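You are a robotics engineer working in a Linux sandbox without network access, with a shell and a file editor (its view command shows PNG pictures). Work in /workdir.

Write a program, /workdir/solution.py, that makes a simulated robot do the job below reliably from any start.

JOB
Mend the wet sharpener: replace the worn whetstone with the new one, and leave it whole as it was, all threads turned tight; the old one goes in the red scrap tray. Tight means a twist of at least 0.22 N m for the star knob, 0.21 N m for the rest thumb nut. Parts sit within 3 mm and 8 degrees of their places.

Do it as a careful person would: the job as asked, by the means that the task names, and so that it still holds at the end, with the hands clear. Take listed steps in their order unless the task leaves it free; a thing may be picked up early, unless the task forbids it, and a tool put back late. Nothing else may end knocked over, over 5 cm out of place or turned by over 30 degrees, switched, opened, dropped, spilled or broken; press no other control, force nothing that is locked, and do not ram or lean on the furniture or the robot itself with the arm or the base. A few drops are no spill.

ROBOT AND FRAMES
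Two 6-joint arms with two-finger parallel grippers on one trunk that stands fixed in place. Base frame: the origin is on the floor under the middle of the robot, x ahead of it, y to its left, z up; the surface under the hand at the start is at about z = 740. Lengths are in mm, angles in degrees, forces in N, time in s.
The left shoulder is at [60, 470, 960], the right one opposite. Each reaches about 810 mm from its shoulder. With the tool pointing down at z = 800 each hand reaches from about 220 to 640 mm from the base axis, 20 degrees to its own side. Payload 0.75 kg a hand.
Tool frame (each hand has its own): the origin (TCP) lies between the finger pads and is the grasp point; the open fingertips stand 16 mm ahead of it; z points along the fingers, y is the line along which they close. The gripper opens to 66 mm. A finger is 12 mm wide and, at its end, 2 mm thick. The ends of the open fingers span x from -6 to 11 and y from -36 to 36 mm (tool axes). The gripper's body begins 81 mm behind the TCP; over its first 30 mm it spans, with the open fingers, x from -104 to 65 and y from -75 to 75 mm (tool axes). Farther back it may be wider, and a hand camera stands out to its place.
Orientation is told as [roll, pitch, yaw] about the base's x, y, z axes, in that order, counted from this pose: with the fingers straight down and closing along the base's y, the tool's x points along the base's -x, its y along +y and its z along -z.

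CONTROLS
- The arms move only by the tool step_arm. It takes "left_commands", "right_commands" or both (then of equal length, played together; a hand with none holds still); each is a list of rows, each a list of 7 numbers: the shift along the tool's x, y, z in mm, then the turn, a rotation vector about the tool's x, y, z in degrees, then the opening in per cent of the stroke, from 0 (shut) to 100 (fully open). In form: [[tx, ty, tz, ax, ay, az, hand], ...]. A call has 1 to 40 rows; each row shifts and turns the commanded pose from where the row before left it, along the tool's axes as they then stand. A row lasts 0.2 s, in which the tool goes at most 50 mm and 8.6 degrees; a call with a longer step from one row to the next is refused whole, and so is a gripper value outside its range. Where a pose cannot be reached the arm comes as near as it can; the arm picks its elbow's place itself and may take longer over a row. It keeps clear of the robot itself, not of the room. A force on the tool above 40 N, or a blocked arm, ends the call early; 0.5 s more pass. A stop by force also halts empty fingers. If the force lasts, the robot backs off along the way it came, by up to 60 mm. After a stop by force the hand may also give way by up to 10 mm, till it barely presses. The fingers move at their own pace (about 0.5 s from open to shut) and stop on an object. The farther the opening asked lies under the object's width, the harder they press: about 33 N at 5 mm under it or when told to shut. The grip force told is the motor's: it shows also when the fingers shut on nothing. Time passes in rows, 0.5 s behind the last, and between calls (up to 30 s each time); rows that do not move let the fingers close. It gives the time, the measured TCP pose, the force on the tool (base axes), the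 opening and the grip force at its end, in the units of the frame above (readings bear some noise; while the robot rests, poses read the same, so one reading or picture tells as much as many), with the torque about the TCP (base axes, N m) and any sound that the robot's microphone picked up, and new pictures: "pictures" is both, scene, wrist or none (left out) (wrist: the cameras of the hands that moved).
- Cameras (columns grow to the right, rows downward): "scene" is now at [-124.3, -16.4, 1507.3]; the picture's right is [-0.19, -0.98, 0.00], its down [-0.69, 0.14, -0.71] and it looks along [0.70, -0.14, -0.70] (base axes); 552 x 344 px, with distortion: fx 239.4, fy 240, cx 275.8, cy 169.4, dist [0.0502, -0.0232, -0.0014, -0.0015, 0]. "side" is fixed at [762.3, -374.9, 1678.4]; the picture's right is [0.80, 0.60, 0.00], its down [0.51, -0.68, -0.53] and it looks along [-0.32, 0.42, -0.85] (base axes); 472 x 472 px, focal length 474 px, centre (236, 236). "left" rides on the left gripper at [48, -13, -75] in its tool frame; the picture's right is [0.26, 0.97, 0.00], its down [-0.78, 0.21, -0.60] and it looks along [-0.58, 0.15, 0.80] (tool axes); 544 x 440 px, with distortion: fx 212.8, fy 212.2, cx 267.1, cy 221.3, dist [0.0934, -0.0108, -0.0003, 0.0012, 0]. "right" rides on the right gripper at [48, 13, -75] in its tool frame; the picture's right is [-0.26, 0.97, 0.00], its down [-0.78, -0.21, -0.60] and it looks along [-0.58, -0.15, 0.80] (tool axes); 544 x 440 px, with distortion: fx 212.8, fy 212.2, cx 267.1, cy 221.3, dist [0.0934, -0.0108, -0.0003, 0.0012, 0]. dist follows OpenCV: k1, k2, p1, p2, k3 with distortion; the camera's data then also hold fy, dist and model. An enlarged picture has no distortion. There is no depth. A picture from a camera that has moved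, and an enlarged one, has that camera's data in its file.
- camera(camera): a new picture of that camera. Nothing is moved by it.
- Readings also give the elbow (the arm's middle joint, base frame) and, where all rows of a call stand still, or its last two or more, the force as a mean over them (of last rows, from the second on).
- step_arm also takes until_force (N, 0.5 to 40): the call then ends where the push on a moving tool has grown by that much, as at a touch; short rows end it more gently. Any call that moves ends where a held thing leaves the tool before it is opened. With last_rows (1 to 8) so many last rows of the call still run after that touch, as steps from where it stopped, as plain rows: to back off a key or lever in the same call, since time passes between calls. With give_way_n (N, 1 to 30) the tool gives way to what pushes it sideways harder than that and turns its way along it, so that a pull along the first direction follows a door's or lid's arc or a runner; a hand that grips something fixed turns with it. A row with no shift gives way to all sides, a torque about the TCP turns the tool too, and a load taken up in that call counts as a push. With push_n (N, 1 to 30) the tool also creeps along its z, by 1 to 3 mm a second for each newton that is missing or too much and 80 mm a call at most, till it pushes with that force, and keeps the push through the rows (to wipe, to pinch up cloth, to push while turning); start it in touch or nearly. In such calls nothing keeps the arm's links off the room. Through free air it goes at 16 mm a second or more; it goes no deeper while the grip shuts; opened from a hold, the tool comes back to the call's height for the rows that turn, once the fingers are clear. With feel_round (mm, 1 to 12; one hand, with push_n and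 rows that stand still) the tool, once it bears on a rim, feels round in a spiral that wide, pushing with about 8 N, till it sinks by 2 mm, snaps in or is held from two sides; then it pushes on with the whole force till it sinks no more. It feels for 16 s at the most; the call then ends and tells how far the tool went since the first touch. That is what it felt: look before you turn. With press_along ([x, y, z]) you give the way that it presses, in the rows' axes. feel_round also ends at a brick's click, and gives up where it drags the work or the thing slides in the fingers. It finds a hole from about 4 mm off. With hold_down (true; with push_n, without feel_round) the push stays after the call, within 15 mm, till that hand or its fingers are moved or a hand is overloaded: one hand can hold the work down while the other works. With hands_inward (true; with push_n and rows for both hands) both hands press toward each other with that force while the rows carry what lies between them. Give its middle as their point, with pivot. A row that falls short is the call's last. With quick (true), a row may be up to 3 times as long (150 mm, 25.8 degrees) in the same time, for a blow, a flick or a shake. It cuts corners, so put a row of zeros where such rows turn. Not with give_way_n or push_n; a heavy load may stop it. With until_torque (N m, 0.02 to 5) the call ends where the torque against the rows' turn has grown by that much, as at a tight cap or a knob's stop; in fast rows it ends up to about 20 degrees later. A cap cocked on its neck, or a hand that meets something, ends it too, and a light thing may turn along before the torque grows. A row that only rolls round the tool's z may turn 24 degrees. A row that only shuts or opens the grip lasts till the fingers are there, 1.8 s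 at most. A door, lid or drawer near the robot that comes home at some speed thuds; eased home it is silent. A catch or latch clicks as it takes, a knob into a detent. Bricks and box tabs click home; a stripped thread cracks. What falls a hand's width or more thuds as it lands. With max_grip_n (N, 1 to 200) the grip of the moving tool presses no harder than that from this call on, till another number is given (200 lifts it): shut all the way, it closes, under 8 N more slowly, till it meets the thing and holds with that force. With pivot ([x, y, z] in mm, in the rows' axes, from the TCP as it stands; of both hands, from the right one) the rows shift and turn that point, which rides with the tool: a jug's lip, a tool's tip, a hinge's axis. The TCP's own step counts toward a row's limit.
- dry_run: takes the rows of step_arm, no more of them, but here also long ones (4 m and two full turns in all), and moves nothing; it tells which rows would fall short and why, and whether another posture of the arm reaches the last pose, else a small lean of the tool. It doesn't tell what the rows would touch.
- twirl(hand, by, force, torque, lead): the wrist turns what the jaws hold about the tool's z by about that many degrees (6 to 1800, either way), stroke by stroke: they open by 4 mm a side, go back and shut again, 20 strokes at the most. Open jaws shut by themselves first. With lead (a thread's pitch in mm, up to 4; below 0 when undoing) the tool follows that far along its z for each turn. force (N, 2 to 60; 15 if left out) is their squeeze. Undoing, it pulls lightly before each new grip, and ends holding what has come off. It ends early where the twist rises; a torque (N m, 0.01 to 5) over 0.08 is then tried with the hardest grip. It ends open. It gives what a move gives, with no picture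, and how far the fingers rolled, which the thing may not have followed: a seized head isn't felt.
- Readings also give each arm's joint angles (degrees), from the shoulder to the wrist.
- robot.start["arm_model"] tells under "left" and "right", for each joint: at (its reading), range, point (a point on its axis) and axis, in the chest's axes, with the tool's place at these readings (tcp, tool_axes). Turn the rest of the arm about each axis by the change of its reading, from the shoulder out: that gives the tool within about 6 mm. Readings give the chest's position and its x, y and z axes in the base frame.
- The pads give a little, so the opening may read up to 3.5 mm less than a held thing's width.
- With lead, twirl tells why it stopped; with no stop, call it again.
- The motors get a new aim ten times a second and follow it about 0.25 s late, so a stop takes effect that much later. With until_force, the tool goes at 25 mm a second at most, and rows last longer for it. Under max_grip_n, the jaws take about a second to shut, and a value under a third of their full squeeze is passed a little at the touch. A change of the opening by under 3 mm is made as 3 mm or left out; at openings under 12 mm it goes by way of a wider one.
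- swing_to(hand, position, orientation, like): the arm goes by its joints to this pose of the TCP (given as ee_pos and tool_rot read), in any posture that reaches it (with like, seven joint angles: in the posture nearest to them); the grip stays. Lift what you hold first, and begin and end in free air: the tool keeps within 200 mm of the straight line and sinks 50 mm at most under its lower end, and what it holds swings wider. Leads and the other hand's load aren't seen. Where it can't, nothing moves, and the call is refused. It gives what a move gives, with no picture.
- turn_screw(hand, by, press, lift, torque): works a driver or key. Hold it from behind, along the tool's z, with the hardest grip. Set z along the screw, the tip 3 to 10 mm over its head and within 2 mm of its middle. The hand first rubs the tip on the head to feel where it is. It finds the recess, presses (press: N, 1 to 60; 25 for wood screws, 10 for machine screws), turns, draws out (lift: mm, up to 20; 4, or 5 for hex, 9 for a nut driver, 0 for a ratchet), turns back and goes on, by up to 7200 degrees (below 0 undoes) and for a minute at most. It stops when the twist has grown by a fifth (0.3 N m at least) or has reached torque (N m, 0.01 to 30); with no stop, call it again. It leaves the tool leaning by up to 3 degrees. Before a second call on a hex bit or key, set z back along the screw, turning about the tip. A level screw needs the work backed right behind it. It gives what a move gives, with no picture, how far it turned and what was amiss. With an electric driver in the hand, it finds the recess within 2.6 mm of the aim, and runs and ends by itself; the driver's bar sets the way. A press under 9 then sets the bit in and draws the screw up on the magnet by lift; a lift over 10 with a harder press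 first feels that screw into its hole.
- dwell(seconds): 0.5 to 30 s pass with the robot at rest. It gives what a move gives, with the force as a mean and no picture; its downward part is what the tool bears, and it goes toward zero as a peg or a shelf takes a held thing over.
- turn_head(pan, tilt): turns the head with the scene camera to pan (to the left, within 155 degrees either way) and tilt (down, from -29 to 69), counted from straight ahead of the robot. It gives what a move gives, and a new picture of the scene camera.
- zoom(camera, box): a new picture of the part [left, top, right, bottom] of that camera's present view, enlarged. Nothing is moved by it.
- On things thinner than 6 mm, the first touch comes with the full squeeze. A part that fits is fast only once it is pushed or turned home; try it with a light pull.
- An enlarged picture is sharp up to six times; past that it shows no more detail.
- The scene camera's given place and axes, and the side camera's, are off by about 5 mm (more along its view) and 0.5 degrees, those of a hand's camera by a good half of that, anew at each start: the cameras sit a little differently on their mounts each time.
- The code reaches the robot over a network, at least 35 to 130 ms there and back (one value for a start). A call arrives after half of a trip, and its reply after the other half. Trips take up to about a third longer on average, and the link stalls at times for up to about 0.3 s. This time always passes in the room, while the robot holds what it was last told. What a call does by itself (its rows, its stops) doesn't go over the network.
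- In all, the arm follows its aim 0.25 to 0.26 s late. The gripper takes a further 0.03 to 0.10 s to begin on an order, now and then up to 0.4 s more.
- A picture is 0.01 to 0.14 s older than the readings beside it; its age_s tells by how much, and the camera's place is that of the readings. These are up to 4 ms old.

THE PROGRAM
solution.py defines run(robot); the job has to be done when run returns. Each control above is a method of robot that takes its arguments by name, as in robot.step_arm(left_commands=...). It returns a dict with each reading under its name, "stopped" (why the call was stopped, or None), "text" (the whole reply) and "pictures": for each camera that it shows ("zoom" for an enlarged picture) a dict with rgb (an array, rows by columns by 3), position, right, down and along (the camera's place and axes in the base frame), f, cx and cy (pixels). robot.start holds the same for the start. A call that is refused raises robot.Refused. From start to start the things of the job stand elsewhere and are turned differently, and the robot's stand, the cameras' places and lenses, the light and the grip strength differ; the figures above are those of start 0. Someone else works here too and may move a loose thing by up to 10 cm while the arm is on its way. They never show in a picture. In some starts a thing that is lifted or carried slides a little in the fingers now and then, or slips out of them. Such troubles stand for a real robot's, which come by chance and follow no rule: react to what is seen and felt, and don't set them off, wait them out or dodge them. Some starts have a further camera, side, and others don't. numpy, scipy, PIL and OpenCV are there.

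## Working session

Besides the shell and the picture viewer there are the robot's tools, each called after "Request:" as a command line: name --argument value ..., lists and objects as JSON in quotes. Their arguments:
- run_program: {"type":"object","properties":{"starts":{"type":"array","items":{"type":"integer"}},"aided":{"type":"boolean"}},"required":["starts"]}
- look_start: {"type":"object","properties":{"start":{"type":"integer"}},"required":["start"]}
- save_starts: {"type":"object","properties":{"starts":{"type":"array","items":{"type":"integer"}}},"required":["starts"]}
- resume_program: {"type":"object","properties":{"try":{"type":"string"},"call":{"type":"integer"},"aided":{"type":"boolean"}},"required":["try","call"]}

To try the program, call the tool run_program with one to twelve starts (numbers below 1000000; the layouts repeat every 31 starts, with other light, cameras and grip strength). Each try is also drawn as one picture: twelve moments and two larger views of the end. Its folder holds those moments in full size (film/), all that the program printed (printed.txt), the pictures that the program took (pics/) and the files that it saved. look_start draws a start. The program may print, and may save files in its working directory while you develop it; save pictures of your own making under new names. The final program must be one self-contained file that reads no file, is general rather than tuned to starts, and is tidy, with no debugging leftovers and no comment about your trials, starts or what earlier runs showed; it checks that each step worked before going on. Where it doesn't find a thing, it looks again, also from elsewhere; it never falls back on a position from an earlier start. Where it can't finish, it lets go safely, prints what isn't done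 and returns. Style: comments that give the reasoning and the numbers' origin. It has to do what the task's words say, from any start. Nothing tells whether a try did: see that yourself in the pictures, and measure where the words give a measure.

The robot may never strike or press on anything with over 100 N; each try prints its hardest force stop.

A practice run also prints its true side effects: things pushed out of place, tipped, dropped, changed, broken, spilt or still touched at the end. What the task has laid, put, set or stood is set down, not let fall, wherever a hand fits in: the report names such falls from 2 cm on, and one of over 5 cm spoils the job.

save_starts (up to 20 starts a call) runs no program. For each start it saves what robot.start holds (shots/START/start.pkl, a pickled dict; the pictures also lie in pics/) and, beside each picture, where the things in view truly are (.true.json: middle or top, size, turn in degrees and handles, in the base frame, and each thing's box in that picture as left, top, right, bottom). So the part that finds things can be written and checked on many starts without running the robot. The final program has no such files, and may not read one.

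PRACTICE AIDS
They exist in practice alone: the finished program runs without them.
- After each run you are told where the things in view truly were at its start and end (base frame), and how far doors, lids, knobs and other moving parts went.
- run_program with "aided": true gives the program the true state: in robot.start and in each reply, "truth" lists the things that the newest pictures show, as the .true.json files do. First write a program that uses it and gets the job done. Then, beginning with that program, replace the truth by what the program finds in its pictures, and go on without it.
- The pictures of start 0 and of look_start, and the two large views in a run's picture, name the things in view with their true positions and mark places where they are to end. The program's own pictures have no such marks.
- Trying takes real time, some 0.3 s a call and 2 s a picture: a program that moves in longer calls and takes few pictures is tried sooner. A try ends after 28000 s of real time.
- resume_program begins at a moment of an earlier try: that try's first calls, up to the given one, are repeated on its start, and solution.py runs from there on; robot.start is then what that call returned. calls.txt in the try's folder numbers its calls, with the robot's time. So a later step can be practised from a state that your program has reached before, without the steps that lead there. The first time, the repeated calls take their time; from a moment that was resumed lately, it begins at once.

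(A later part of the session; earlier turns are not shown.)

Request:
run_program --starts '[164,165,166,167,168,169,170,171,172,173,174,175]' --aided true

```text
start 164: the program ran to its end; ended at 670 s after 316 calls; force stops 0; side effects: none; picture: runs/040_start164/film.png
truly, at the start (base frame, mm): new whetstone middle [450.0, 175.0, 774.0], turned -90.0 degrees; stone flange middle [365.0, -100.0, 864.0], turned -90.0 degrees; tool rest middle [318.0, -100.0, 874.0], turned -90.0 degrees; drip feeder middle [457.0, -100.0, 891.0], turned -90.0 degrees; star knob middle [365.0, -100.0, 881.0], turned -90.0 degrees; rest thumb nut middle [318.0, -5.0, 881.0], turned -90.0 degrees; rest thumb nut middle [318.0, -195.0, 881.0], turned -90.0 degrees; worn whetstone middle [365.0, -100.0, 847.0], turned -90.0 degrees; red scrap tray top [435.0, -375.0, 756.0], turned 90.0 degrees; wet sharpener middle [390.0, -100.0, 820.0], turned -90.0 degrees; sharpener board middle [395.0, -100.0, 752.0], turned -90.0 degrees; red scrap tray middle [435.0, -375.0, 763.0], turned -90.0 degrees; sharpener leaflet middle [696.0, -121.0, 873.0], turned -96.0 degrees
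truly, at the end (base frame, mm): new whetstone middle [450.0, 175.0, 774.0], turned -90.0 degrees; stone flange middle [365.0, -100.0, 864.0], turned -90.0 degrees; tool rest middle [318.0, -374.0, 761.0], turned 89.0 degrees; drip feeder middle [263.0, -483.0, 788.0], turned 0.0 degrees; star knob middle [365.0, -100.0, 881.0], turned -90.0 degrees; rest thumb nut middle [269.0, 167.0, 760.0], turned -27.0 degrees; rest thumb nut middle [268.0, -331.0, 760.0], turned -29.0 degrees; worn whetstone middle [365.0, -100.0, 847.0], turned -90.0 degrees; red scrap tray top [435.0, -375.0, 756.0], turned 90.0 degrees; red scrap tray middle [435.0, -375.0, 763.0], turned -90.0 degrees; wet sharpener middle [390.0, -100.0, 820.0], turned -90.0 degrees; sharpener board middle [395.0, -100.0, 752.0], turned -90.0 degrees; green boot sock middle [425.0, 558.0, 743.0], its own corners (two of the hem, then the upper outer ends) [[253.0, 603.0, 746.0], [426.0, 472.0, 741.0], [613.0, 566.0, 742.0], [574.0, 636.0, 745.0]], the middle of its top edge [412.0, 570.0, 742.0], 100% lying open; green boot sock middle [425.0, 686.0, 743.0], its own corners (two of the hem, then the upper outer ends) [[253.0, 731.0, 746.0], [426.0, 600.0, 741.0], [613.0, 694.0, 742.0], [574.0, 764.0, 745.0]], the middle of its top edge [412.0, 698.0, 742.0], 100% lying open
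276 Trying to take off the tool rest: forced drop.
316 END t 670.0 wall 2160 cpu 243

start 165: the program ran to its end; ended at 608 s after 335 calls; force stops 0; side effects: none; picture: runs/040_start165/film.png
truly, at the start (base frame, mm): new whetstone middle [500.0, 125.0, 774.0], turned -90.0 degrees; stone flange middle [415.0, -150.0, 864.0], turned -90.0 degrees; tool rest middle [368.0, -150.0, 874.0], turned -90.0 degrees; drip feeder middle [507.0, -150.0, 891.0], turned -90.0 degrees; star knob middle [415.0, -150.0, 881.0], turned -90.0 degrees; rest thumb nut middle [368.0, -55.0, 881.0], turned -90.0 degrees; rest thumb nut middle [368.0, -245.0, 881.0], turned -90.0 degrees; worn whetstone middle [415.0, -150.0, 847.0], turned -90.0 degrees; red scrap tray top [485.0, -425.0, 756.0], turned 90.0 degrees; wet sharpener middle [440.0, -150.0, 820.0], turned -90.0 degrees; sharpener board middle [445.0, -150.0, 752.0], turned -90.0 degrees; red scrap tray middle [485.0, -425.0, 763.0], turned -90.0 degrees
truly, at the end (base frame, mm): new whetstone middle [500.0, 125.0, 774.0], turned -90.0 degrees; stone flange middle [415.0, -150.0, 864.0], turned -90.0 degrees; tool rest middle [372.0, -422.0, 761.0], turned -90.0 degrees; drip feeder middle [313.0, -490.0, 788.0], turned 180.0 degrees; star knob middle [415.0, -150.0, 881.0], turned -90.0 degrees; rest thumb nut middle [318.0, -419.0, 760.0], turned 133.0 degrees; rest thumb nut middle [317.0, -380.0, 760.0], turned 81.0 degrees; worn whetstone middle [415.0, -150.0, 847.0], turned -90.0 degrees; red scrap tray top [485.0, -425.0, 756.0], turned 90.0 degrees; red scrap tray middle [485.0, -425.0, 763.0], turned -90.0 degrees; wet sharpener middle [440.0, -150.0, 820.0], turned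 -90.0 degrees; sharpener board middle [445.0, -150.0, 752.0], turned -90.0 degrees; green boot sock middle [475.0, 508.0, 743.0], its own corners (two of the hem, then the upper outer ends) [[303.0, 553.0, 746.0], [476.0, 422.0, 741.0], [663.0, 516.0, 742.0], [624.0, 587.0, 745.0]], the middle of its top edge [462.0, 520.0, 742.0], 100% lying open; green boot sock middle [475.0, 636.0, 743.0], its own corners (two of the hem, then the upper outer ends) [[303.0, 681.0, 746.0], [476.0, 550.0, 741.0], [663.0, 644.0, 742.0], [624.0, 715.0, 745.0]], the middle of its top edge [462.0, 648.0, 742.0], 100% lying open
240 Trying to take off the right thumb nut: stopped in row 4 (right hand): the held thing left the tool; the commanded pose is now the measured one.
253 Trying to take off the right thumb nut: it is not between the fingers.
307 Trying to take off the tool rest: forced drop.
330 Trying to fit the tool rest: forced drop.
335 END t 608.4 wall 2227 cpu 273

start 166: the program ran to its end; ended at 635 s after 324 calls; force stops 0; side effects: none; picture: runs/040_start166/film.png
truly, at the start (base frame, mm): new whetstone middle [450.0, 325.0, 774.0], turned -90.0 degrees; stone flange middle [365.0, 50.0, 864.0], turned -90.0 degrees; tool rest middle [318.0, 50.0, 874.0], turned -90.0 degrees; drip feeder middle [457.0, 50.0, 891.0], turned -90.0 degrees; star knob middle [365.0, 50.0, 881.0], turned -90.0 degrees; rest thumb nut middle [318.0, 145.0, 881.0], turned -90.0 degrees; rest thumb nut middle [318.0, -45.0, 881.0], turned -90.0 degrees; worn whetstone middle [365.0, 50.0, 847.0], turned -90.0 degrees; red scrap tray top [435.0, -225.0, 756.0], turned 90.0 degrees; wet sharpener middle [390.0, 50.0, 820.0], turned -90.0 degrees; sharpener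 board middle [395.0, 50.0, 752.0], turned -90.0 degrees; red scrap tray middle [435.0, -225.0, 763.0], turned -90.0 degrees; sharpener leaflet middle [683.0, -6.0, 873.0], turned -96.0 degrees
truly, at the end (base frame, mm): new whetstone middle [450.0, 325.0, 774.0], turned -90.0 degrees; stone flange middle [365.0, 50.0, 864.0], turned -90.0 degrees; tool rest middle [333.0, 130.0, 850.0], turned -157.0 degrees; drip feeder middle [265.0, 391.0, 788.0], turned 0.0 degrees; star knob middle [365.0, 50.0, 881.0], turned -90.0 degrees; rest thumb nut middle [265.0, 320.0, 760.0], turned -44.0 degrees; rest thumb nut middle [267.0, -181.0, 760.0], turned -29.0 degrees; worn whetstone middle [365.0, 50.0, 847.0], turned -90.0 degrees; red scrap tray top [435.0, -225.0, 756.0], turned 90.0 degrees; wet sharpener middle [390.0, 50.0, 820.0], turned -90.0 degrees; sharpener board middle [395.0, 50.0, 752.0], turned -90.0 degrees; red scrap tray middle [435.0, -225.0, 763.0], turned -90.0 degrees; sharpener leaflet middle [683.0, -6.0, 873.0], turned -96.0 degrees
269 Trying to take off the tool rest: forced drop.
319 Trying to fit the tool rest: forced drop.
324 END t 635.0 wall 2326 cpu 315

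start 167: the program ran to its end; ended at 549 s after 280 calls; force stops 0; side effects: none; picture: runs/040_start167/film.png
truly, at the start (base frame, mm): new whetstone middle [450.0, 225.0, 774.0], turned -90.0 degrees; stone flange middle [365.0, -50.0, 864.0], turned -90.0 degrees; tool rest middle [318.0, -50.0, 874.0], turned -90.0 degrees; drip feeder middle [457.0, -50.0, 891.0], turned -90.0 degrees; star knob middle [365.0, -50.0, 881.0], turned -90.0 degrees; rest thumb nut middle [318.0, 45.0, 881.0], turned -90.0 degrees; rest thumb nut middle [318.0, -145.0, 881.0], turned -90.0 degrees; worn whetstone middle [365.0, -50.0, 847.0], turned -90.0 degrees; red scrap tray top [435.0, -325.0, 756.0], turned 90.0 degrees; wet sharpener middle [390.0, -50.0, 820.0], turned -90.0 degrees; red scrap tray middle [435.0, -325.0, 763.0], turned -90.0 degrees; sharpener board middle [395.0, -50.0, 752.0], turned -90.0 degrees
truly, at the end (base frame, mm): new whetstone middle [450.0, 225.0, 774.0], turned -90.0 degrees; stone flange middle [365.0, -50.0, 864.0], turned -90.0 degrees; tool rest middle [350.0, -227.0, 819.0], turned -91.0 degrees; drip feeder middle [264.0, -391.0, 788.0], turned 180.0 degrees; star knob middle [365.0, -50.0, 881.0], turned -90.0 degrees; rest thumb nut middle [269.0, 219.0, 760.0], turned -27.0 degrees; rest thumb nut middle [269.0, -282.0, 760.0], turned -28.0 degrees; worn whetstone middle [365.0, -50.0, 847.0], turned -90.0 degrees; red scrap tray top [435.0, -325.0, 756.0], turned 90.0 degrees; red scrap tray middle [435.0, -325.0, 763.0], turned -90.0 degrees; wet sharpener middle [390.0, -50.0, 820.0], turned -90.0 degrees; sharpener board middle [395.0, -50.0, 752.0], turned -90.0 degrees; green boot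 sock middle [425.0, 608.0, 743.0], its own corners (two of the hem, then the upper outer ends) [[253.0, 653.0, 746.0], [426.0, 522.0, 741.0], [613.0, 616.0, 742.0], [574.0, 686.0, 745.0]], the middle of its top edge [412.0, 620.0, 742.0], 100% lying open; green boot sock middle [425.0, 736.0, 743.0], its own corners (two of the hem, then the upper outer ends) [[253.0, 781.0, 746.0], [426.0, 650.0, 741.0], [613.0, 744.0, 742.0], [574.0, 814.0, 745.0]], the middle of its top edge [412.0, 748.0, 742.0], 100% lying open; sharpener leaflet middle [696.0, -13.0, 873.0], turned -89.0 degrees
269 Trying to take off the tool rest: forced drop.
280 END t 548.5 wall 2208 cpu 287

start 168: the program ran to its end; ended at 534 s after 295 calls; force stops 0; side effects: none; picture: runs/040_start168/film.png
truly, at the start (base frame, mm): new whetstone middle [500.0, 275.0, 774.0], turned -90.0 degrees; stone flange middle [415.0, 0.0, 864.0], turned -90.0 degrees; tool rest middle [368.0, 0.0, 874.0], turned -90.0 degrees; drip feeder middle [507.0, 0.0, 891.0], turned -90.0 degrees; star knob middle [415.0, 0.0, 881.0], turned -90.0 degrees; rest thumb nut middle [368.0, 95.0, 881.0], turned -90.0 degrees; rest thumb nut middle [368.0, -95.0, 881.0], turned -90.0 degrees; worn whetstone middle [415.0, 0.0, 847.0], turned -90.0 degrees; red scrap tray top [485.0, -275.0, 756.0], turned 90.0 degrees; wet sharpener middle [440.0, 0.0, 820.0], turned -90.0 degrees; red scrap tray middle [485.0, -275.0, 763.0], turned -90.0 degrees; sharpener board middle [445.0, 0.0, 752.0], turned -90.0 degrees
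truly, at the end (base frame, mm): new whetstone middle [500.0, 275.0, 774.0], turned -90.0 degrees; stone flange middle [415.0, 0.0, 864.0], turned -90.0 degrees; tool rest middle [391.0, -221.0, 811.0], turned -91.0 degrees; drip feeder middle [313.0, -342.0, 788.0], turned 180.0 degrees; star knob middle [415.0, 0.0, 881.0], turned -90.0 degrees; rest thumb nut middle [318.0, 269.0, 760.0], turned -28.0 degrees; rest thumb nut middle [317.0, -232.0, 760.0], turned -33.0 degrees; worn whetstone middle [415.0, 0.0, 847.0], turned -90.0 degrees; red scrap tray top [485.0, -275.0, 756.0], turned 90.0 degrees; red scrap tray middle [485.0, -275.0, 763.0], turned -90.0 degrees; wet sharpener middle [440.0, 0.0, 820.0], turned -90.0 degrees; sharpener board middle [445.0, 0.0, 752.0], turned -90.0 degrees; green boot sock middle [475.0, 658.0, 743.0], its own corners (two of the hem, then the upper outer ends) [[303.0, 703.0, 746.0], [476.0, 572.0, 741.0], [663.0, 666.0, 742.0], [624.0, 736.0, 745.0]], the middle of its top edge [462.0, 670.0, 742.0], 100% lying open; green boot sock middle [475.0, 786.0, 743.0], its own corners (two of the hem, then the upper outer ends) [[303.0, 831.0, 746.0], [476.0, 700.0, 741.0], [663.0, 794.0, 742.0], [624.0, 864.0, 745.0]], the middle of its top edge [462.0, 798.0, 742.0], 100% lying open
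289 Trying to take off the tool rest: forced drop.
295 END t 534.2 wall 2172 cpu 273

start 169: the program ran to its end; ended at 745 s after 363 calls; force stops 0; side effects: none; picture: runs/040_start169/film.png
truly, at the start (base frame, mm): new whetstone middle [550.0, 225.0, 774.0], turned -90.0 degrees; stone flange middle [465.0, -50.0, 864.0], turned -90.0 degrees; tool rest middle [418.0, -50.0, 874.0], turned -90.0 degrees; drip feeder middle [557.0, -50.0, 891.0], turned -90.0 degrees; star knob middle [465.0, -50.0, 881.0], turned -90.0 degrees; rest thumb nut middle [418.0, 45.0, 881.0], turned -90.0 degrees; rest thumb nut middle [418.0, -145.0, 881.0], turned -90.0 degrees; worn whetstone middle [465.0, -50.0, 847.0], turned -90.0 degrees; red scrap tray top [535.0, -325.0, 756.0], turned 90.0 degrees; wet sharpener middle [490.0, -50.0, 820.0], turned -90.0 degrees; sharpener board middle [495.0, -50.0, 752.0], turned -90.0 degrees
truly, at the end (base frame, mm): new whetstone middle [550.0, 225.0, 774.0], turned -90.0 degrees; stone flange middle [465.0, -50.0, 864.0], turned -90.0 degrees; tool rest middle [459.0, -236.0, 809.0], turned -90.0 degrees; drip feeder middle [365.0, -391.0, 788.0], turned -180.0 degrees; star knob middle [465.0, -50.0, 881.0], turned -90.0 degrees; rest thumb nut middle [370.0, 218.0, 760.0], turned -31.0 degrees; rest thumb nut middle [379.0, -228.0, 760.0], turned -29.0 degrees; worn whetstone middle [465.0, -50.0, 847.0], turned -90.0 degrees; red scrap tray top [535.0, -325.0, 756.0], turned 90.0 degrees; red scrap tray middle [535.0, -325.0, 763.0], turned -90.0 degrees; wet sharpener middle [490.0, -50.0, 820.0], turned -90.0 degrees; sharpener board middle [495.0, -50.0, 752.0], turned -90.0 degrees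; green boot sock middle [525.0, 608.0, 743.0], its own corners (two of the hem, then the upper outer ends) [[353.0, 653.0, 746.0], [526.0, 522.0, 741.0], [713.0, 616.0, 742.0], [674.0, 686.0, 745.0]], the middle of its top edge [512.0, 620.0, 742.0], 100% lying open; sharpener leaflet middle [778.0, -91.0, 873.0], turned -85.0 degrees
271 Trying to take off the tool rest: forced drop.
294 Trying to fit the tool rest: forced drop.
357 Trying to take off the tool rest: forced drop.
363 END t 745.3 wall 2430 cpu 315

start 170: the program ran to its end; ended at 571 s after 301 calls; force stops 0; side effects: none; picture: runs/040_start170/film.png
truly, at the start (base frame, mm): new whetstone middle [550.0, 225.0, 774.0], turned -90.0 degrees; stone flange middle [465.0, -50.0, 864.0], turned -90.0 degrees; tool rest middle [418.0, -50.0, 874.0], turned -90.0 degrees; drip feeder middle [557.0, -50.0, 891.0], turned -90.0 degrees; star knob middle [465.0, -50.0, 881.0], turned -90.0 degrees; rest thumb nut middle [418.0, 45.0, 881.0], turned -90.0 degrees; rest thumb nut middle [418.0, -145.0, 881.0], turned -90.0 degrees; worn whetstone middle [465.0, -50.0, 847.0], turned -90.0 degrees; red scrap tray top [535.0, -325.0, 756.0], turned 90.0 degrees; wet sharpener middle [490.0, -50.0, 820.0], turned -90.0 degrees; sharpener board middle [495.0, -50.0, 752.0], turned -90.0 degrees
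truly, at the end (base frame, mm): new whetstone middle [550.0, 225.0, 774.0], turned -90.0 degrees; stone flange middle [465.0, -50.0, 864.0], turned -90.0 degrees; tool rest middle [459.0, -210.0, 817.0], turned -87.0 degrees; drip feeder middle [362.0, -390.0, 788.0], turned -180.0 degrees; star knob middle [465.0, -50.0, 881.0], turned -90.0 degrees; rest thumb nut middle [367.0, 219.0, 760.0], turned -15.0 degrees; rest thumb nut middle [367.0, -281.0, 760.0], turned -108.0 degrees; worn whetstone middle [465.0, -50.0, 847.0], turned -90.0 degrees; red scrap tray top [535.0, -325.0, 756.0], turned 90.0 degrees; green boot sock middle [525.0, 608.0, 743.0], its own corners (two of the hem, then the upper outer ends) [[353.0, 653.0, 746.0], [526.0, 522.0, 741.0], [713.0, 616.0, 742.0], [674.0, 686.0, 745.0]], the middle of its top edge [512.0, 620.0, 742.0], 100% lying open; red scrap tray middle [535.0, -325.0, 763.0], turned -90.0 degrees; green boot sock middle [525.0, 736.0, 743.0], its own corners (two of the hem, then the upper outer ends) [[353.0, 781.0, 746.0], [526.0, 650.0, 741.0], [713.0, 744.0, 742.0], [674.0, 814.0, 745.0]], the middle of its top edge [512.0, 748.0, 742.0], 100% lying open
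291 Trying to take off the tool rest: forced drop.
301 END t 570.6 wall 2600 cpu 580

start 171: the program ran to its end; ended at 550 s after 291 calls; force stops 0; side effects: none; picture: runs/040_start171/film.png
truly, at the start (base frame, mm): new whetstone middle [450.0, 325.0, 774.0], turned -90.0 degrees; stone flange middle [365.0, 50.0, 864.0], turned -90.0 degrees; tool rest middle [318.0, 50.0, 874.0], turned -90.0 degrees; drip feeder middle [457.0, 50.0, 891.0], turned -90.0 degrees; star knob middle [365.0, 50.0, 881.0], turned -90.0 degrees; rest thumb nut middle [318.0, 145.0, 881.0], turned -90.0 degrees; rest thumb nut middle [318.0, -45.0, 881.0], turned -90.0 degrees; worn whetstone middle [365.0, 50.0, 847.0], turned -90.0 degrees; red scrap tray top [435.0, -225.0, 756.0], turned 90.0 degrees; wet sharpener middle [390.0, 50.0, 820.0], turned -90.0 degrees; red scrap tray middle [435.0, -225.0, 763.0], turned -90.0 degrees; sharpener board middle [395.0, 50.0, 752.0], turned -90.0 degrees; sharpener leaflet middle [670.0, 27.0, 873.0], turned -93.0 degrees
truly, at the end (base frame, mm): new whetstone middle [450.0, 325.0, 774.0], turned -90.0 degrees; stone flange middle [365.0, 50.0, 864.0], turned -90.0 degrees; tool rest middle [350.0, 209.0, 815.0], turned -97.0 degrees; drip feeder middle [264.0, 391.0, 788.0], turned 0.0 degrees; star knob middle [365.0, 50.0, 881.0], turned -90.0 degrees; rest thumb nut middle [268.0, 320.0, 760.0], turned -25.0 degrees; rest thumb nut middle [269.0, -181.0, 760.0], turned -99.0 degrees; worn whetstone middle [365.0, 50.0, 847.0], turned -90.0 degrees; red scrap tray top [435.0, -225.0, 756.0], turned 90.0 degrees; green boot sock middle [425.0, 708.0, 743.0], its own corners (two of the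 hem, then the upper outer ends) [[253.0, 753.0, 746.0], [426.0, 622.0, 741.0], [613.0, 716.0, 742.0], [574.0, 786.0, 745.0]], the middle of its top edge [412.0, 720.0, 742.0], 100% lying open
283 Trying to take off the tool rest: forced drop.
291 END t 550.0 wall 2608 cpu 536

start 172: the program ran to its end; ended at 657 s after 318 calls; force stops 0; side effects: none; picture: runs/040_start172/film.png
truly, at the start (base frame, mm): new whetstone middle [450.0, 325.0, 774.0], turned -90.0 degrees; stone flange middle [365.0, 50.0, 864.0], turned -90.0 degrees; tool rest middle [318.0, 50.0, 874.0], turned -90.0 degrees; drip feeder middle [457.0, 50.0, 891.0], turned -90.0 degrees; star knob middle [365.0, 50.0, 881.0], turned -90.0 degrees; rest thumb nut middle [318.0, 145.0, 881.0], turned -90.0 degrees; rest thumb nut middle [318.0, -45.0, 881.0], turned -90.0 degrees; worn whetstone middle [365.0, 50.0, 847.0], turned -90.0 degrees; red scrap tray top [435.0, -225.0, 756.0], turned 90.0 degrees; wet sharpener middle [390.0, 50.0, 820.0], turned -90.0 degrees; sharpener board middle [395.0, 50.0, 752.0], turned -90.0 degrees; red scrap tray middle [435.0, -225.0, 763.0], turned -90.0 degrees; sharpener leaflet middle [697.0, 97.0, 873.0], turned -94.0 degrees
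truly, at the end (base frame, mm): new whetstone middle [450.0, 325.0, 774.0], turned -90.0 degrees; stone flange middle [365.0, 50.0, 864.0], turned -90.0 degrees; tool rest middle [344.0, 73.0, 868.0], turned -102.0 degrees; drip feeder middle [264.0, 392.0, 788.0], turned 1.0 degrees; star knob middle [365.0, 50.0, 881.0], turned -90.0 degrees; rest thumb nut middle [268.0, 319.0, 760.0], turned -28.0 degrees; rest thumb nut middle [269.0, -181.0, 760.0], turned 46.0 degrees; worn whetstone middle [365.0, 50.0, 847.0], turned -90.0 degrees; red scrap tray top [435.0, -225.0, 756.0], turned 90.0 degrees; wet sharpener middle [390.0, 50.0, 820.0], turned -90.0 degrees; sharpener board middle [395.0, 50.0, 752.0], turned -90.0 degrees; red scrap tray middle [435.0, -225.0, 763.0], turned -90.0 degrees; sharpener leaflet middle [697.0, 97.0, 873.0], turned -94.0 degrees
264 Trying to take off the tool rest: forced drop.
313 Trying to fit the tool rest: forced drop.
318 END t 656.8 wall 2428 cpu 357

start 173: the program ran to its end; ended at 556 s after 288 calls; force stops 0; side effects: none; picture: runs/040_start173/film.png
truly, at the start (base frame, mm): new whetstone middle [500.0, 375.0, 774.0], turned -90.0 degrees; stone flange middle [415.0, 100.0, 864.0], turned -90.0 degrees; tool rest middle [368.0, 100.0, 874.0], turned -90.0 degrees; drip feeder middle [507.0, 100.0, 891.0], turned -90.0 degrees; star knob middle [415.0, 100.0, 881.0], turned -90.0 degrees; rest thumb nut middle [368.0, 195.0, 881.0], turned -90.0 degrees; rest thumb nut middle [368.0, 5.0, 881.0], turned -90.0 degrees; worn whetstone middle [415.0, 100.0, 847.0], turned -90.0 degrees; red scrap tray top [485.0, -175.0, 756.0], turned 90.0 degrees; wet sharpener middle [440.0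, 100.0, 820.0], turned -90.0 degrees; sharpener board middle [445.0, 100.0, 752.0], turned -90.0 degrees; red scrap tray middle [485.0, -175.0, 763.0], turned -90.0 degrees
truly, at the end (base frame, mm): new whetstone middle [500.0, 375.0, 774.0], turned -90.0 degrees; stone flange middle [415.0, 100.0, 864.0], turned -90.0 degrees; tool rest middle [373.0, 370.0, 761.0], turned -90.0 degrees; drip feeder middle [312.0, 441.0, 788.0], turned 0.0 degrees; star knob middle [415.0, 100.0, 881.0], turned -90.0 degrees; rest thumb nut middle [319.0, 370.0, 760.0], turned -29.0 degrees; rest thumb nut middle [319.0, 332.0, 760.0], turned -60.0 degrees; worn whetstone middle [415.0, 100.0, 847.0], turned -90.0 degrees; red scrap tray top [485.0, -175.0, 756.0], turned 90.0 degrees; wet sharpener middle [440.0, 100.0, 820.0], turned -90.0 degrees; sharpener board middle [445.0, 100.0, 752.0], turned -90.0 degrees
260 Trying to take off the tool rest: forced drop.
282 Trying to fit the tool rest: forced drop.
288 END t 556.0 wall 2205 cpu 279

start 174: the program ran to its end; ended at 674 s after 320 calls; force stops 0; side effects: none; picture: runs/040_start174/film.png
truly, at the start (base frame, mm): new whetstone middle [550.0, 125.0, 774.0], turned -90.0 degrees; stone flange middle [465.0, -150.0, 864.0], turned -90.0 degrees; tool rest middle [418.0, -150.0, 874.0], turned -90.0 degrees; drip feeder middle [557.0, -150.0, 891.0], turned -90.0 degrees; star knob middle [465.0, -150.0, 881.0], turned -90.0 degrees; rest thumb nut middle [418.0, -55.0, 881.0], turned -90.0 degrees; rest thumb nut middle [418.0, -245.0, 881.0], turned -90.0 degrees; worn whetstone middle [465.0, -150.0, 847.0], turned -90.0 degrees; red scrap tray top [535.0, -425.0, 756.0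], turned 90.0 degrees; wet sharpener middle [490.0, -150.0, 820.0], turned -90.0 degrees; sharpener board middle [495.0, -150.0, 752.0], turned -90.0 degrees; red scrap tray middle [535.0, -425.0, 763.0], turned -90.0 degrees
truly, at the end (base frame, mm): new whetstone middle [550.0, 125.0, 774.0], turned -90.0 degrees; stone flange middle [465.0, -150.0, 864.0], turned -90.0 degrees; tool rest middle [421.0, -393.0, 761.0], turned 90.0 degrees; drip feeder middle [366.0, -492.0, 788.0], turned 180.0 degrees; star knob middle [465.0, -150.0, 881.0], turned -90.0 degrees; rest thumb nut middle [368.0, -420.0, 760.0], turned 136.0 degrees; rest thumb nut middle [367.0, -380.0, 760.0], turned 61.0 degrees; worn whetstone middle [465.0, -150.0, 847.0], turned -90.0 degrees; red scrap tray top [535.0, -425.0, 756.0], turned 90.0 degrees; red scrap tray middle [535.0, -425.0, 763.0], turned -90.0 degrees; wet sharpener middle [490.0, -150.0, 820.0], turned -90.0 degrees; sharpener board middle [495.0, -150.0, 752.0], turned -90.0 degrees; green boot sock middle [525.0, 508.0, 743.0], its own corners (two of the hem, then the upper outer ends) [[353.0, 553.0, 746.0], [526.0, 422.0, 741.0], [713.0, 516.0, 742.0], [674.0, 587.0, 745.0]], the middle of its top edge [512.0, 520.0, 742.0], 100% lying open; green boot sock middle [525.0, 636.0, 743.0], its own corners (two of the hem, then the upper outer ends) [[353.0, 681.0, 746.0], [526.0, 550.0, 741.0], [713.0, 644.0, 742.0], [674.0, 715.0, 745.0]], the middle of its top edge [512.0, 648.0, 742.0], 100% lying open; sharpener leaflet middle [787.0, -193.0, 873.0], turned -92.0 degrees
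256 Trying to take off the tool rest: forced drop.
307 Trying to fit the tool rest: forced drop.
320 Trying to fit the tool rest: it is not between the fingers.
320 END t 674.2 wall 2209 cpu 283

start 175: the program ran to its end; ended at 547 s after 283 calls; force stops 0; side effects: none; picture: runs/040_start175/film.png
truly, at the start (base frame, mm): new whetstone middle [500.0, 375.0, 774.0], turned -90.0 degrees; stone flange middle [415.0, 100.0, 864.0], turned -90.0 degrees; tool rest middle [368.0, 100.0, 874.0], turned -90.0 degrees; drip feeder middle [507.0, 100.0, 891.0], turned -90.0 degrees; star knob middle [415.0, 100.0, 881.0], turned -90.0 degrees; rest thumb nut middle [368.0, 195.0, 881.0], turned -90.0 degrees; rest thumb nut middle [368.0, 5.0, 881.0], turned -90.0 degrees; worn whetstone middle [415.0, 100.0, 847.0], turned -90.0 degrees; red scrap tray top [485.0, -175.0, 756.0], turned 90.0 degrees; wet sharpener middle [440.0, 100.0, 820.0], turned -90.0 degrees; sharpener board middle [445.0, 100.0, 752.0], turned -90.0 degrees; red scrap tray middle [485.0, -175.0, 763.0], turned -90.0 degrees
truly, at the end (base frame, mm): new whetstone middle [500.0, 375.0, 774.0], turned -90.0 degrees; stone flange middle [415.0, 100.0, 864.0], turned -90.0 degrees; tool rest middle [397.0, 190.0, 844.0], turned -141.0 degrees; drip feeder middle [314.0, 441.0, 788.0], turned 0.0 degrees; star knob middle [415.0, 100.0, 881.0], turned -90.0 degrees; rest thumb nut middle [316.0, 369.0, 760.0], turned -32.0 degrees; rest thumb nut middle [317.0, 331.0, 760.0], turned 156.0 degrees; worn whetstone middle [415.0, 100.0, 847.0], turned -90.0 degrees; red scrap tray top [485.0, -175.0, 756.0], turned 90.0 degrees; wet sharpener middle [440.0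, 100.0, 820.0], turned -90.0 degrees; sharpener board middle [445.0, 100.0, 752.0], turned -90.0 degrees; sharpener leaflet middle [733.0, 157.0, 873.0], turned -86.0 degrees; red scrap tray middle [485.0, -175.0, 763.0], turned -90.0 degrees
275 Trying to take off the tool rest: forced drop.
283 END t 546.5 wall 2170 cpu 262
```

```bash
cd /workdir && cp sol_038.py solution.py; for s in 164 165 166 167 168 169; do echo "#### $s"; awk '/===== 8/{f=1} f' runs/040_start$s/dbg.txt | grep -v "settle\|travel\|look \|TEXT" | cut -c1-260; done
```

```text
#### 164
 256 ===== 8 take off the tool rest t 485.8 wall 805 cpu 43
 258   seen tool rest 0.98 214 [-46.88   0.12 111.88] err [ 0.1  0.  -0.4] yaw 0.1/0.0 tilt 0.5/0
 261   slide True 15:(-1.6,0.3,0.6) 4:(-0.2,1.8,0.1) rot [ 0.16 -0.09  0.11] F [0.8, -0.2, 1.4]
 262   seen tool rest 0.91 228 [-46.95   0.21 111.77] err [ 0.   0.2 -0.5] yaw 0.2/0.0 tilt 0.4/0
 266   took tool rest 5.4 32.9 [-5.53  0.   26.86]
 273   slide True 5:(-0.6,0.3,0.7) 9:(-0.6,-1.0,-0.4) 14:(0.1,0.4,1.1) 18:(-0.7,-0.3,-1.1) 23:(-0.2,0.2,-0.6) 28:(-1.1,-0.5,1.2) 32:(-1.4,-1.1,0.6) rot [-0.19  0.18  0.05] F [0.1, -0.7, -2.8]
 274 DROPPED tool rest [ -29.22 -239.7   191.16] 7 12
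 276 !!! Trying to take off the tool rest: forced drop.
 282   cands tool rest cpu 144 [(140, 0.95, [9.0, -248.0, 14.0], 32), (113, 0.77, [4.0, -249.0, 19.0], 6), (95, 0.77, [0.0, -240.0, 22.0], 9)] TRUE [([4.0, -250.0, 25.0], 6)]
 284   cands tool rest cpu 12 [(123, 0.92, [3.0, -247.0, 22.0], 8), (96, 0.98, [6.0, -248.0, 26.0], 146), (76, 0.72, [4.0, -246.0, 30.0], 48)] TRUE [([4.0, -250.0, 25.0], 6)]
 284   seen tool rest 0.92 133.33 [   2.99 -246.93   22.15] err [-2.   2.   6.8] yaw 8.3/9.0 tilt 8.5/6 BAD
 287   seen tool rest 0.92 183 [   4.42 -252.12   18.  ] err [-0.5 -3.3  2.6] yaw 8.3/9.0 tilt 8.8/6 BAD
 287   seen scrap tray 0.97 62 [  70.36 -275.38    1.76] err [ 0.5 -0.4  1.8] yaw 90.4/0.0 tilt 0.7/0
 291   slide True 15:(1.0,0.2,0.4) 4:(0.5,0.3,0.6) rot [ 0.18  0.11 -0.38] F [0.0, 1.0, 1.8]
 292   seen tool rest 0.95 241 [   4.83 -248.28   14.31] err [ 0.7  0.5 -1. ] yaw 9.0/9.0 tilt 7.2/6
 297   took tool rest 5.4 32.6 [-7.57  0.   25.92]
 299   slide True 4:(0.9,0.3,1.0) 7:(2.1,0.5,0.5) rot [ 0.05 -0.25 -0.4 ] F [2.3, 1.2, -2.8]
 303   held tool rest 0.95 105 [ 0.29 -0.19 -0.18  0.23  0.23 -0.16]  err [-0.3 -0.4 -0.9] yaw 179.7/179.0 tilt 0.4/1
 307   slide True 20:(-0.0,0.5,0.1) 13:(-1.8,-0.3,-0.9) 6:(-0.9,-0.1,-0.4) rot [-0.11  0.31 -0.45] F [0.2, 0.0, -0.9]
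 309   slide True 1:(0.5,-0.6,-0.4) -2:(-0.5,-0.9,-1.3) rot [-0.25  0.14 -0.12] F [-1.1, -0.1, 2.3]
 314   slide True 10:(0.3,-0.5,-0.9) 21:(-0.9,-0.0,-0.6) 32:(-0.7,-0.1,0.3) rot [-0.09  0.16 -0.45] F [-0.2, 0.0, -2.3]
 315   seen tool rest 0.89 219 [ -47.29 -274.26   -0.26] err [-0.3 -0.2  0.5] yaw 179.5/179.0 tilt 0.3/0
 315 ===== 15 fit the tool rest t 649.1 wall 2144 cpu 242
 316 WALL CAP
 316 !!! END t 670.0 wall 2160 cpu 243
#### 165
 288 ===== 8 take off the tool rest t 496.5 wall 826 cpu 46
 290   seen tool rest 0.95 202 [-47.03   0.02 112.4 ] err [-0.1  0.   0.2] yaw 0.1/0.0 tilt 0.3/0
 293   slide True 15:(0.3,0.1,-0.8) 4:(0.7,0.5,1.1) rot [ 0.11 -0.12 -0.01] F [0.3, -0.2, 1.3]
 294   seen tool rest 0.89 228 [-47.09   0.02 112.62] err [-0.1  0.   0.4] yaw 0.0/0.0 tilt 0.1/0
 297   took tool rest 5.3 32.4 [-6.42  0.   25.96]
 304   slide True 4:(-0.1,-0.3,-0.1) 9:(0.1,-0.3,-0.3) 13:(-0.4,-0.7,-0.7) 18:(0.6,0.6,0.7) 22:(-0.2,-0.5,-0.4) 27:(0.6,0.6,1.4) 31:(0.5,-0.0,-0.1) rot [ 0.22 -0.37  0.05] F [-0.1, 0.7, -3.8]
 305 DROPPED tool rest [ -47.34 -280.52  184.57] 12 12
 307 !!! Trying to take off the tool rest: forced drop.
 313   cands tool rest cpu 192 [(125, 0.83, [-44.0, -271.0, 1.0], 1), (98, 0.79, [-52.0, -279.0, 21.0], 14), (97, 0.72, [-49.0, -268.0, 15.0], 3)] TRUE [([-45.0, -271.0, 9.0], 0)]
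 315   cands tool rest cpu 11 [(160, 0.96, [-45.0, -271.0, 0.0], 2), (136, 0.86, [-47.0, -269.0, 19.0], 7), (136, 0.86, [-46.0, -272.0, 11.0], 7)] TRUE [([-45.0, -271.0, 9.0], 0)]
 315   seen tool rest 0.96 166.81 [ -44.8  -271.33    0.23] err [ 0.5 -0.4  1. ] yaw 0.1/0.0 tilt 1.6/0
 315 ===== 15 fit the tool rest t 572.4 wall 2095 cpu 255
 317   seen tool rest 0.94 206 [ -45.05 -270.97    0.11] err [-0.   0.   0.9] yaw -0.0/0.0 tilt 0.3/0
 321   slide True 15:(0.7,0.6,0.8) 4:(0.2,0.7,0.5) rot [ 0.29 -0.13 -0.25] F [-1.3, 0.4, 0.5]
 322   seen tool rest 0.95 254 [ -44.75 -270.92    0.06] err [0.2 0.1 0.8] yaw 0.0/0.0 tilt 0.1/0
 325   took tool rest 5.3 33.8 [-7.46  0.   25.46]
 327   slide True 4:(-0.7,0.9,1.1) 7:(0.2,-0.1,1.8) rot [ 0.04 -0.28 -0.1 ] F [2.8, 0.9, -3.2]
 328 DROPPED tool rest [ -43.64 -278.3   104.36] 3 21
 330 !!! Trying to fit the tool rest: forced drop.
 335   cands tool rest cpu 16 [(167, 0.96, [-43.0, -272.0, 0.0], 1), (30, 0.4, [-32.0, -283.0, 22.0], 2), (22, 0.37, [-51.0, -272.0, 1.0], 2)] TRUE [([-43.0, -272.0, 9.0], 0)]
 335 WALL CAP
 335 !!! END t 608.4 wall 2227 cpu 273
#### 166
 247 ===== 8 take off the tool rest t 450.2 wall 751 cpu 42
 250   seen tool rest 0.98 213 [-47.01  -0.08 111.87] err [ 0.  -0.  -0.4] yaw -0.1/0.0 tilt 0.4/0
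 253   slide True 15:(-0.3,-0.2,-0.5) 4:(-0.1,-0.4,-0.2) rot [-0.07 -0.02  0.02] F [-0.2, -0.8, 1.5]
 254   seen tool rest 0.83 211 [-47.15  -0.07 112.21] err [-0.2 -0.  -0. ] yaw -0.2/0.0 tilt 0.4/0
 259   took tool rest 5.3 32.8 [-7.44  0.   25.33]
 266   slide True 5:(0.2,0.6,0.0) 9:(0.3,0.7,-0.9) 14:(0.3,0.5,-0.5) 18:(0.2,0.6,-0.4) 23:(0.6,0.1,-0.2) 27:(0.5,0.4,-0.3) 32:(0.2,0.8,0.2) rot [-0.07 -0.17 -0.  ] F [0.6, -0.1, -3.2]
 267 DROPPED tool rest [-14.51 168.81 197.78] 5 12
 269 !!! Trying to take off the tool rest: forced drop.
 275   cands tool rest cpu 65 [(96, 0.94, [-27.0, 47.0, 107.0], 6), (15, 0.35, [-44.0, 53.0, 104.0], 3), (13, 0.36, [-38.0, 54.0, 104.0], 9)] TRUE [([-26.0, 48.0, 116.0], 6)]
 277   cands tool rest cpu 12 [(163, 0.97, [-26.0, 48.0, 107.0], 6), (146, 0.93, [-28.0, 44.0, 117.0], 2), (92, 0.97, [-25.0, 44.0, 121.0], 145)] TRUE [([-26.0, 48.0, 116.0], 6)]
 277   seen tool rest 0.97 168.0 [-25.89  48.09 106.62] err [0.  1.  0.3] yaw -12.4/-12.0 tilt 5.6/6
 279   seen tool rest 0.95 216 [-25.81  47.61 106.82] err [-0.3  0.4  0.5] yaw -11.8/-12.0 tilt 5.6/6
 282   slide True 15:(-0.0,-0.1,-1.4) 4:(0.1,-0.3,-0.7) rot [ 0.14  0.1  -0.11] F [0.1, 0.0, 1.2]
 283   seen tool rest 0.91 247 [-25.71  47.3  106.22] err [-0.2  0.1 -0.1] yaw -11.8/-12.0 tilt 5.8/6
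 287   took tool rest 5.3 33.1 [-6.05  0.   26.13]
 289   slide True 4:(-0.5,0.6,-1.0) 7:(-0.3,0.2,-1.3) rot [0.12 0.17 0.08] F [1.1, -1.7, -2.1]
 292   held tool rest 0.77 90 [-0.18  0.05 -0.13 -0.69  0.19  0.03]  err [ 0.1 -0.4 -0.1] yaw 0.0/0.0 tilt 0.7/0
 296   slide True 20:(0.3,1.3,-0.2) 13:(0.5,0.9,-0.3) 6:(0.0,1.0,-1.0) rot [0.07 0.16 0.18] F [0.6, -1.0, 0.8]
 298   slide True 1:(0.4,1.0,-0.5) -2:(-0.1,1.1,-1.4) rot [ 0.25  0.11 -0.07] F [-0.6, -0.7, 2.2]
 303   slide True 10:(1.3,0.1,1.0) 21:(0.8,-0.0,0.9) 32:(1.5,0.4,1.2) rot [ 0.08 -0.28 -0.04] F [-1.0, 0.1, -2.9]
 304   seen tool rest 1.0 234 [-48.11 273.92  -0.26] err [ 0.1 -0.1  0.5] yaw 0.5/0.0 tilt 1.0/0
 304 ===== 15 fit the tool rest t 604.5 wall 1541 cpu 150
 306   seen tool rest 0.98 232 [-47.88 273.7   -0.36] err [ 0.3 -0.3  0.4] yaw 0.4/0.0 tilt 0.9/0
 310   slide True 15:(0.6,0.4,0.5) 4:(0.3,-0.4,0.7) rot [-0.15 -0.01 -0.2 ] F [0.2, -0.5, 2.1]
 311   seen tool rest 0.95 261 [-47.73 273.99  -0.41] err [ 0.3 -0.   0.3] yaw 0.5/0.0 tilt 0.1/0
 314   took tool rest 5.3 33.0 [-5.88  0.   26.03]
 316   slide True 4:(0.8,0.2,0.9) 7:(-1.1,1.3,-0.4) rot [0.28 0.28 0.08] F [1.7, -0.4, -3.8]
 317 DROPPED tool rest [-45.56   6.99 180.45] 18 20
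 319 !!! Trying to fit the tool rest: forced drop.
 324   cands tool rest cpu 162 [(67, 0.71, [-42.0, 72.0, 92.0], 15), (39, 0.57, [-29.0, 79.0, 84.0], 38), (30, 0.47, [-52.0, 73.0, 95.0], 26)] TRUE [([-32.0, 80.0, 98.0], 42)]
 324 WALL CAP
 324 !!! END t 635.0 wall 2326 cpu 315
#### 167
 249 ===== 8 take off the tool rest t 456.6 wall 774 cpu 46
 251   seen tool rest 0.89 205 [-47.02  -0.03 113.24] err [-0.1  0.   1. ] yaw -0.0/0.0 tilt 0.5/0
 254   slide True 15:(-0.5,0.1,-0.7) 4:(-0.3,0.8,-0.1) rot [ 0.09  0.15 -0.06] F [-0.3, 1.2, 1.1]
 255   seen tool rest 0.85 232 [-47.09   0.05 113.55] err [-0.1  0.1  1.3] yaw -0.1/0.0 tilt 0.5/0
 259   took tool rest 5.4 33.3 [-6.07  0.   26.97]
 266   slide True 4:(-0.4,-1.2,-1.1) 9:(-0.3,-1.0,-1.8) 13:(-0.1,-1.0,-1.2) 17:(-0.1,-0.9,-0.6) 22:(-0.2,-1.1,-0.9) 26:(-0.9,-1.7,-3.1) 30:(-0.6,-1.0,-3.1) rot [-0.12  0.2   0.02] F [0.5, 0.7, -3.5]
 267 DROPPED tool rest [ -36.34 -261.04  188.32] 8 12
 269 !!! Trying to take off the tool rest: forced drop.
 275   cands tool rest cpu 204 [(78, 0.79, [-13.0, -175.0, 57.0], 20), (24, 0.57, [-14.0, -237.0, 34.0], 128), (18, 0.53, [65.0, -179.0, 45.0], 22)] TRUE [([-15.0, -177.0, 67.0], 19)]
 277   cands tool rest cpu 8 [(169, 0.98, [-14.0, -176.0, 59.0], 22), (98, 0.8, [-16.0, -196.0, 59.0], 20), (25, 0.38, [-6.0, -176.0, 59.0], 20)] TRUE [([-15.0, -177.0, 67.0], 19)]
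 277   seen tool rest 0.98 172.5 [ -14.38 -175.65   59.36] err [-0.7 -2.   1.4] yaw -3.6/-1.0 tilt 21.7/19
 277   plan tool rest cpu 3  lie [0.13 0.35 0.93] ('right', array([ 0.14,  0.34, -0.93]), array([ 0.,  0., -1.]))
 280   cands tool rest cpu 5 [(105, 0.73, [-14.0, -176.0, 58.0], 21), (47, 0.39, [-15.0, -185.0, 45.0], 2), (27, 0.33, [-21.0, -175.0, 42.0], 21)] TRUE [([-15.0, -177.0, 67.0], 19)]
 280   seen tool rest 0.73 175 [ -14.15 -175.79   58.3 ] err [-0.7 -1.9  0.4] yaw -4.0/-1.0 tilt 21.1/19
 280   seen scrap tray 0.96 48 [  70.78 -274.34    0.01] err [0.8 0.7 0. ] yaw -0.2/0.0 tilt 0.2/0
 280 WALL CAP
 280 !!! END t 548.5 wall 2208 cpu 287
#### 168
 270 ===== 8 take off the tool rest t 491.6 wall 813 cpu 47
 272   seen tool rest 0.98 237 [-47.04   0.06 112.75] err [-0.   0.1  0.5] yaw -0.0/0.0 tilt 0.1/0
 275   slide True 15:(0.4,1.1,1.2) 4:(0.0,1.2,0.7) rot [ 0.08  0.09 -0.19] F [-0.3, -1.5, 0.2]
 276   seen tool rest 0.92 260 [-46.97  -0.11 113.65] err [-0.3 -0.   1.4] yaw -0.1/0.0 tilt 1.8/0
 279   took tool rest 5.2 32.6 [-5.08  0.   26.73]
 286   slide True 4:(-0.1,-0.1,-1.2) 9:(0.0,0.3,-2.3) 13:(0.7,0.7,0.9) 17:(0.2,-0.2,-0.3) 22:(-0.0,-0.3,-1.4) 26:(0.0,0.1,-1.4) 30:(0.6,0.9,1.8) rot [ 0.12 -0.1   0.04] F [-2.2, -2.4, -3.2]
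 287 DROPPED tool rest [ -49.56 -279.84  186.32] 10 12
 289 !!! Trying to take off the tool rest: forced drop.
 295   cands tool rest cpu 219 [(113, 0.88, [-26.0, -220.0, 49.0], 14), (62, 0.65, [-11.0, -220.0, 27.0], 8), (45, 0.56, [-11.0, -239.0, 27.0], 45)] TRUE [([-24.0, -221.0, 59.0], 14)]
 295 WALL CAP
 295 !!! END t 534.2 wall 2172 cpu 273
#### 169
 251 ===== 8 take off the tool rest t 466.6 wall 787 cpu 42
 253   seen tool rest 0.93 199 [-47.01   0.12 112.1 ] err [ 0.   0.1 -0.2] yaw 0.0/0.0 tilt 0.3/0
 257   slide True 15:(0.7,-0.6,1.5) 4:(0.1,-0.7,-0.6) rot [ 0.05 -0.05  0.1 ] F [1.4, -0.7, 1.9]
 258   seen tool rest 0.89 220 [-47.11   0.24 112.11] err [-0.2  0.2 -0.1] yaw 0.1/0.0 tilt 0.4/0
 261   took tool rest 5.2 33.1 [-6.66  0.   26.28]
 268   slide True 5:(-0.6,0.1,-0.3) 9:(-0.6,-0.1,0.8) 14:(-0.5,0.1,1.4) 18:(-0.5,-0.3,-0.0) 23:(-0.3,0.2,0.4) 27:(-0.0,0.3,1.4) 32:(-0.8,-0.3,0.8) rot [0.14 0.15 0.02] F [-0.7, 0.1, -3.7]
 269 DROPPED tool rest [ -49.3  -280.87  184.  ] 12 12
 271 !!! Trying to take off the tool rest: forced drop.
 277   cands tool rest cpu 21 [(146, 0.9, [-43.0, -272.0, 1.0], 2), (13, 0.29, [38.0, -368.0, 22.0], 4), (11, 0.24, [-29.0, -277.0, 21.0], 3)] TRUE [([-43.0, -272.0, 9.0], 0)]
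 279   cands tool rest cpu 11 [(148, 0.92, [-43.0, -272.0, 0.0], 2), (126, 0.82, [-44.0, -273.0, 12.0], 8), (125, 0.81, [-46.0, -269.0, 20.0], 7)] TRUE [([-43.0, -272.0, 9.0], 0)]
 279   seen tool rest 0.92 161.67 [ -43.08 -272.14    0.28] err [ 0.2 -0.2  1. ] yaw -0.5/0.0 tilt 1.5/0
 279 ===== 15 fit the tool rest t 534.6 wall 996 cpu 78
 279   plan tool rest cpu 0  lie [0. 0. 1.] None
 279   plan tool rest cpu 0  lie [0. 0. 1.] None
 279   plan tool rest cpu 0 CRAMPED lie [0. 0. 1.] ('right', array([ 0.,  0., -1.]), array([ 0.,  0., -1.]))
 282   seen tool rest 0.97 179 [ -43.41 -271.57    0.51] err [-0.3  0.5  1.3] yaw -0.6/0.0 tilt 0.7/0
 282   seen scrap tray 0.94 31 [  70.35 -274.58    0.43] err [0.3 0.4 0.4] yaw -0.2/0.0 tilt 0.5/0
 285   slide True 15:(1.0,0.2,1.0) 4:(0.0,-0.0,0.3) rot [ 0.15 -0.15 -0.03] F [0.7, 0.7, 1.8]
 286   seen tool rest 0.95 220 [ -43.34 -271.69    0.08] err [-0.3  0.3  0.8] yaw -0.5/0.0 tilt 0.4/0
 289   took tool rest 5.2 33.4 [-37.3    0.    26.02]
 291   slide True 4:(0.2,-0.6,0.6) 7:(1.5,0.1,0.6) rot [ 0.05 -0.38 -0.07] F [0.6, -0.4, -3.5]
 292 DROPPED tool rest [ -44.7  -308.98  174.58] 7 20
 294 !!! Trying to fit the tool rest: forced drop.
 300   cands tool rest cpu 21 [(136, 0.95, [-43.0, -273.0, 1.0], 2), (16, 0.28, [-31.0, -281.0, 23.0], 2), (12, 0.41, [-49.0, -274.0, -0.0], 3)] TRUE [([-44.0, -272.0, 9.0], 0)]
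 302   cands tool rest cpu 11 [(134, 0.9, [-45.0, -274.0, 15.0], 6), (129, 0.9, [-44.0, -272.0, 1.0], 3), (124, 0.87, [-45.0, -286.0, 18.0], 4)] TRUE [([-44.0, -272.0, 9.0], 0)]
 302   seen tool rest 0.9 149.0 [ -44.87 -274.24   15.07] err [-0.8 -1.2 15.8] yaw -0.9/0.0 tilt 6.3/0 BAD
 304   cands tool rest cpu 9 [(151, 0.85, [-44.0, -272.0, 1.0], 1), (88, 0.67, [-39.0, -266.0, 22.0], 11), (70, 0.72, [-51.0, -271.0, 17.0], 88)] TRUE [([-44.0, -272.0, 9.0], 0)]
 304   seen tool rest 0.85 178.0 [ -44.08 -271.82    0.87] err [-0.1  0.1  1.6] yaw -0.5/0.0 tilt 0.5/0
 306   seen tool rest 0.98 217 [ -43.9  -272.     -0.13] err [0.2 0.  0.6] yaw -0.5/0.0 tilt 0.8/0
 309   slide True 15:(-0.0,0.4,0.1) 4:(-1.4,-0.2,-0.9) rot [-0.03  0.44  0.14] F [-1.0, 0.6, 1.4]
 310   seen tool rest 0.94 235 [ -43.81 -271.77   -0.03] err [0.2 0.3 0.7] yaw -0.4/0.0 tilt 0.2/0
 313   took tool rest 5.2 32.9 [-7.1   0.   24.94]
 315   slide True 4:(0.3,0.1,0.6) 7:(0.1,-0.5,-0.1) rot [-0.05 -0.1   0.04] F [0.2, 0.0, -3.2]
 317   held tool rest 0.86 101 [ 0.    0.02  0.2   0.02 -0.29 -0.02]  err [ 0.1 -0.1  0.4] yaw -0.0/0.0 tilt 0.2/0
 319   held tool rest 0.9 105 [-0.08  0.09  0.04 -0.   -0.19 -0.11]  err [-0.2  0.4  0.3] yaw 0.0/0.0 tilt 0.1/0
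 333   slide True 25:(-0.5,-0.1,0.6) 21:(-0.3,-0.8,0.3) 18:(0.8,0.9,2.4) 15:(-0.6,-0.4,-0.1) 12:(-0.3,-1.0,-1.3) 8:(0.3,-0.1,0.4) 5:(-0.3,-0.2,0.8) 2:(-0.7,-0.4,-0.3) -2:(-0.5,-1.1,-1.8) rot [-0.29  0.21 -0.02] F [1.0, 0.3, 0.2]
 338   slide True 10:(-0.5,-0.1,2.6) 21:(-0.0,0.2,3.3) 32:(-0.3,0.3,2.1) rot [ 0.22 -0.03 -0.25] F [1.1, -0.2, -2.4]
 339   seen tool rest 0.92 201 [-46.43   0.72 113.28] err [-0.4 -0.2  1. ] yaw -0.1/0.0 tilt 0.4/0
 339 ===== 8 take off the tool rest t 705.3 wall 1628 cpu 147
 341   seen tool rest 0.92 199 [-46.22   0.79 113.13] err [-0.2 -0.2  0.9] yaw -0.1/0.0 tilt 0.4/0
 344   slide True 15:(-0.5,-0.6,0.1) 4:(-0.7,0.4,1.3) rot [ 0.04  0.15 -0.02] F [2.2, 1.7, 0.1]
 345   seen tool rest 0.87 219 [-46.44  -0.19 114.91] err [-0.9 -1.1  2.6] yaw -0.2/0.0 tilt 2.7/0
 348   took tool rest 5.2 32.9 [-7.27  0.   24.48]
 354   slide True 5:(-0.0,0.1,0.1) 10:(-0.1,-0.0,2.5) 15:(-0.1,-0.0,2.6) 19:(-0.1,0.1,1.2) 24:(-0.5,-0.8,-2.7) 29:(-0.8,-1.2,-3.2) rot [-0.1   0.14 -0.07] F [-1.1, -0.7, -2.6]
 355 DROPPED tool rest [ -35.71 -262.51  185.81] 8 12
 357 !!! Trying to take off the tool rest: forced drop.
 363   cands tool rest cpu 162 [(50, 0.66, [-16.0, -193.0, 61.0], 21), (47, 0.68, [-4.0, -183.0, 49.0], 24), (19, 0.59, [63.0, -180.0, 45.0], 21)] TRUE [([-6.0, -186.0, 57.0], 23)]
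 363 WALL CAP
 363 !!! END t 745.3 wall 2430 cpu 315
```

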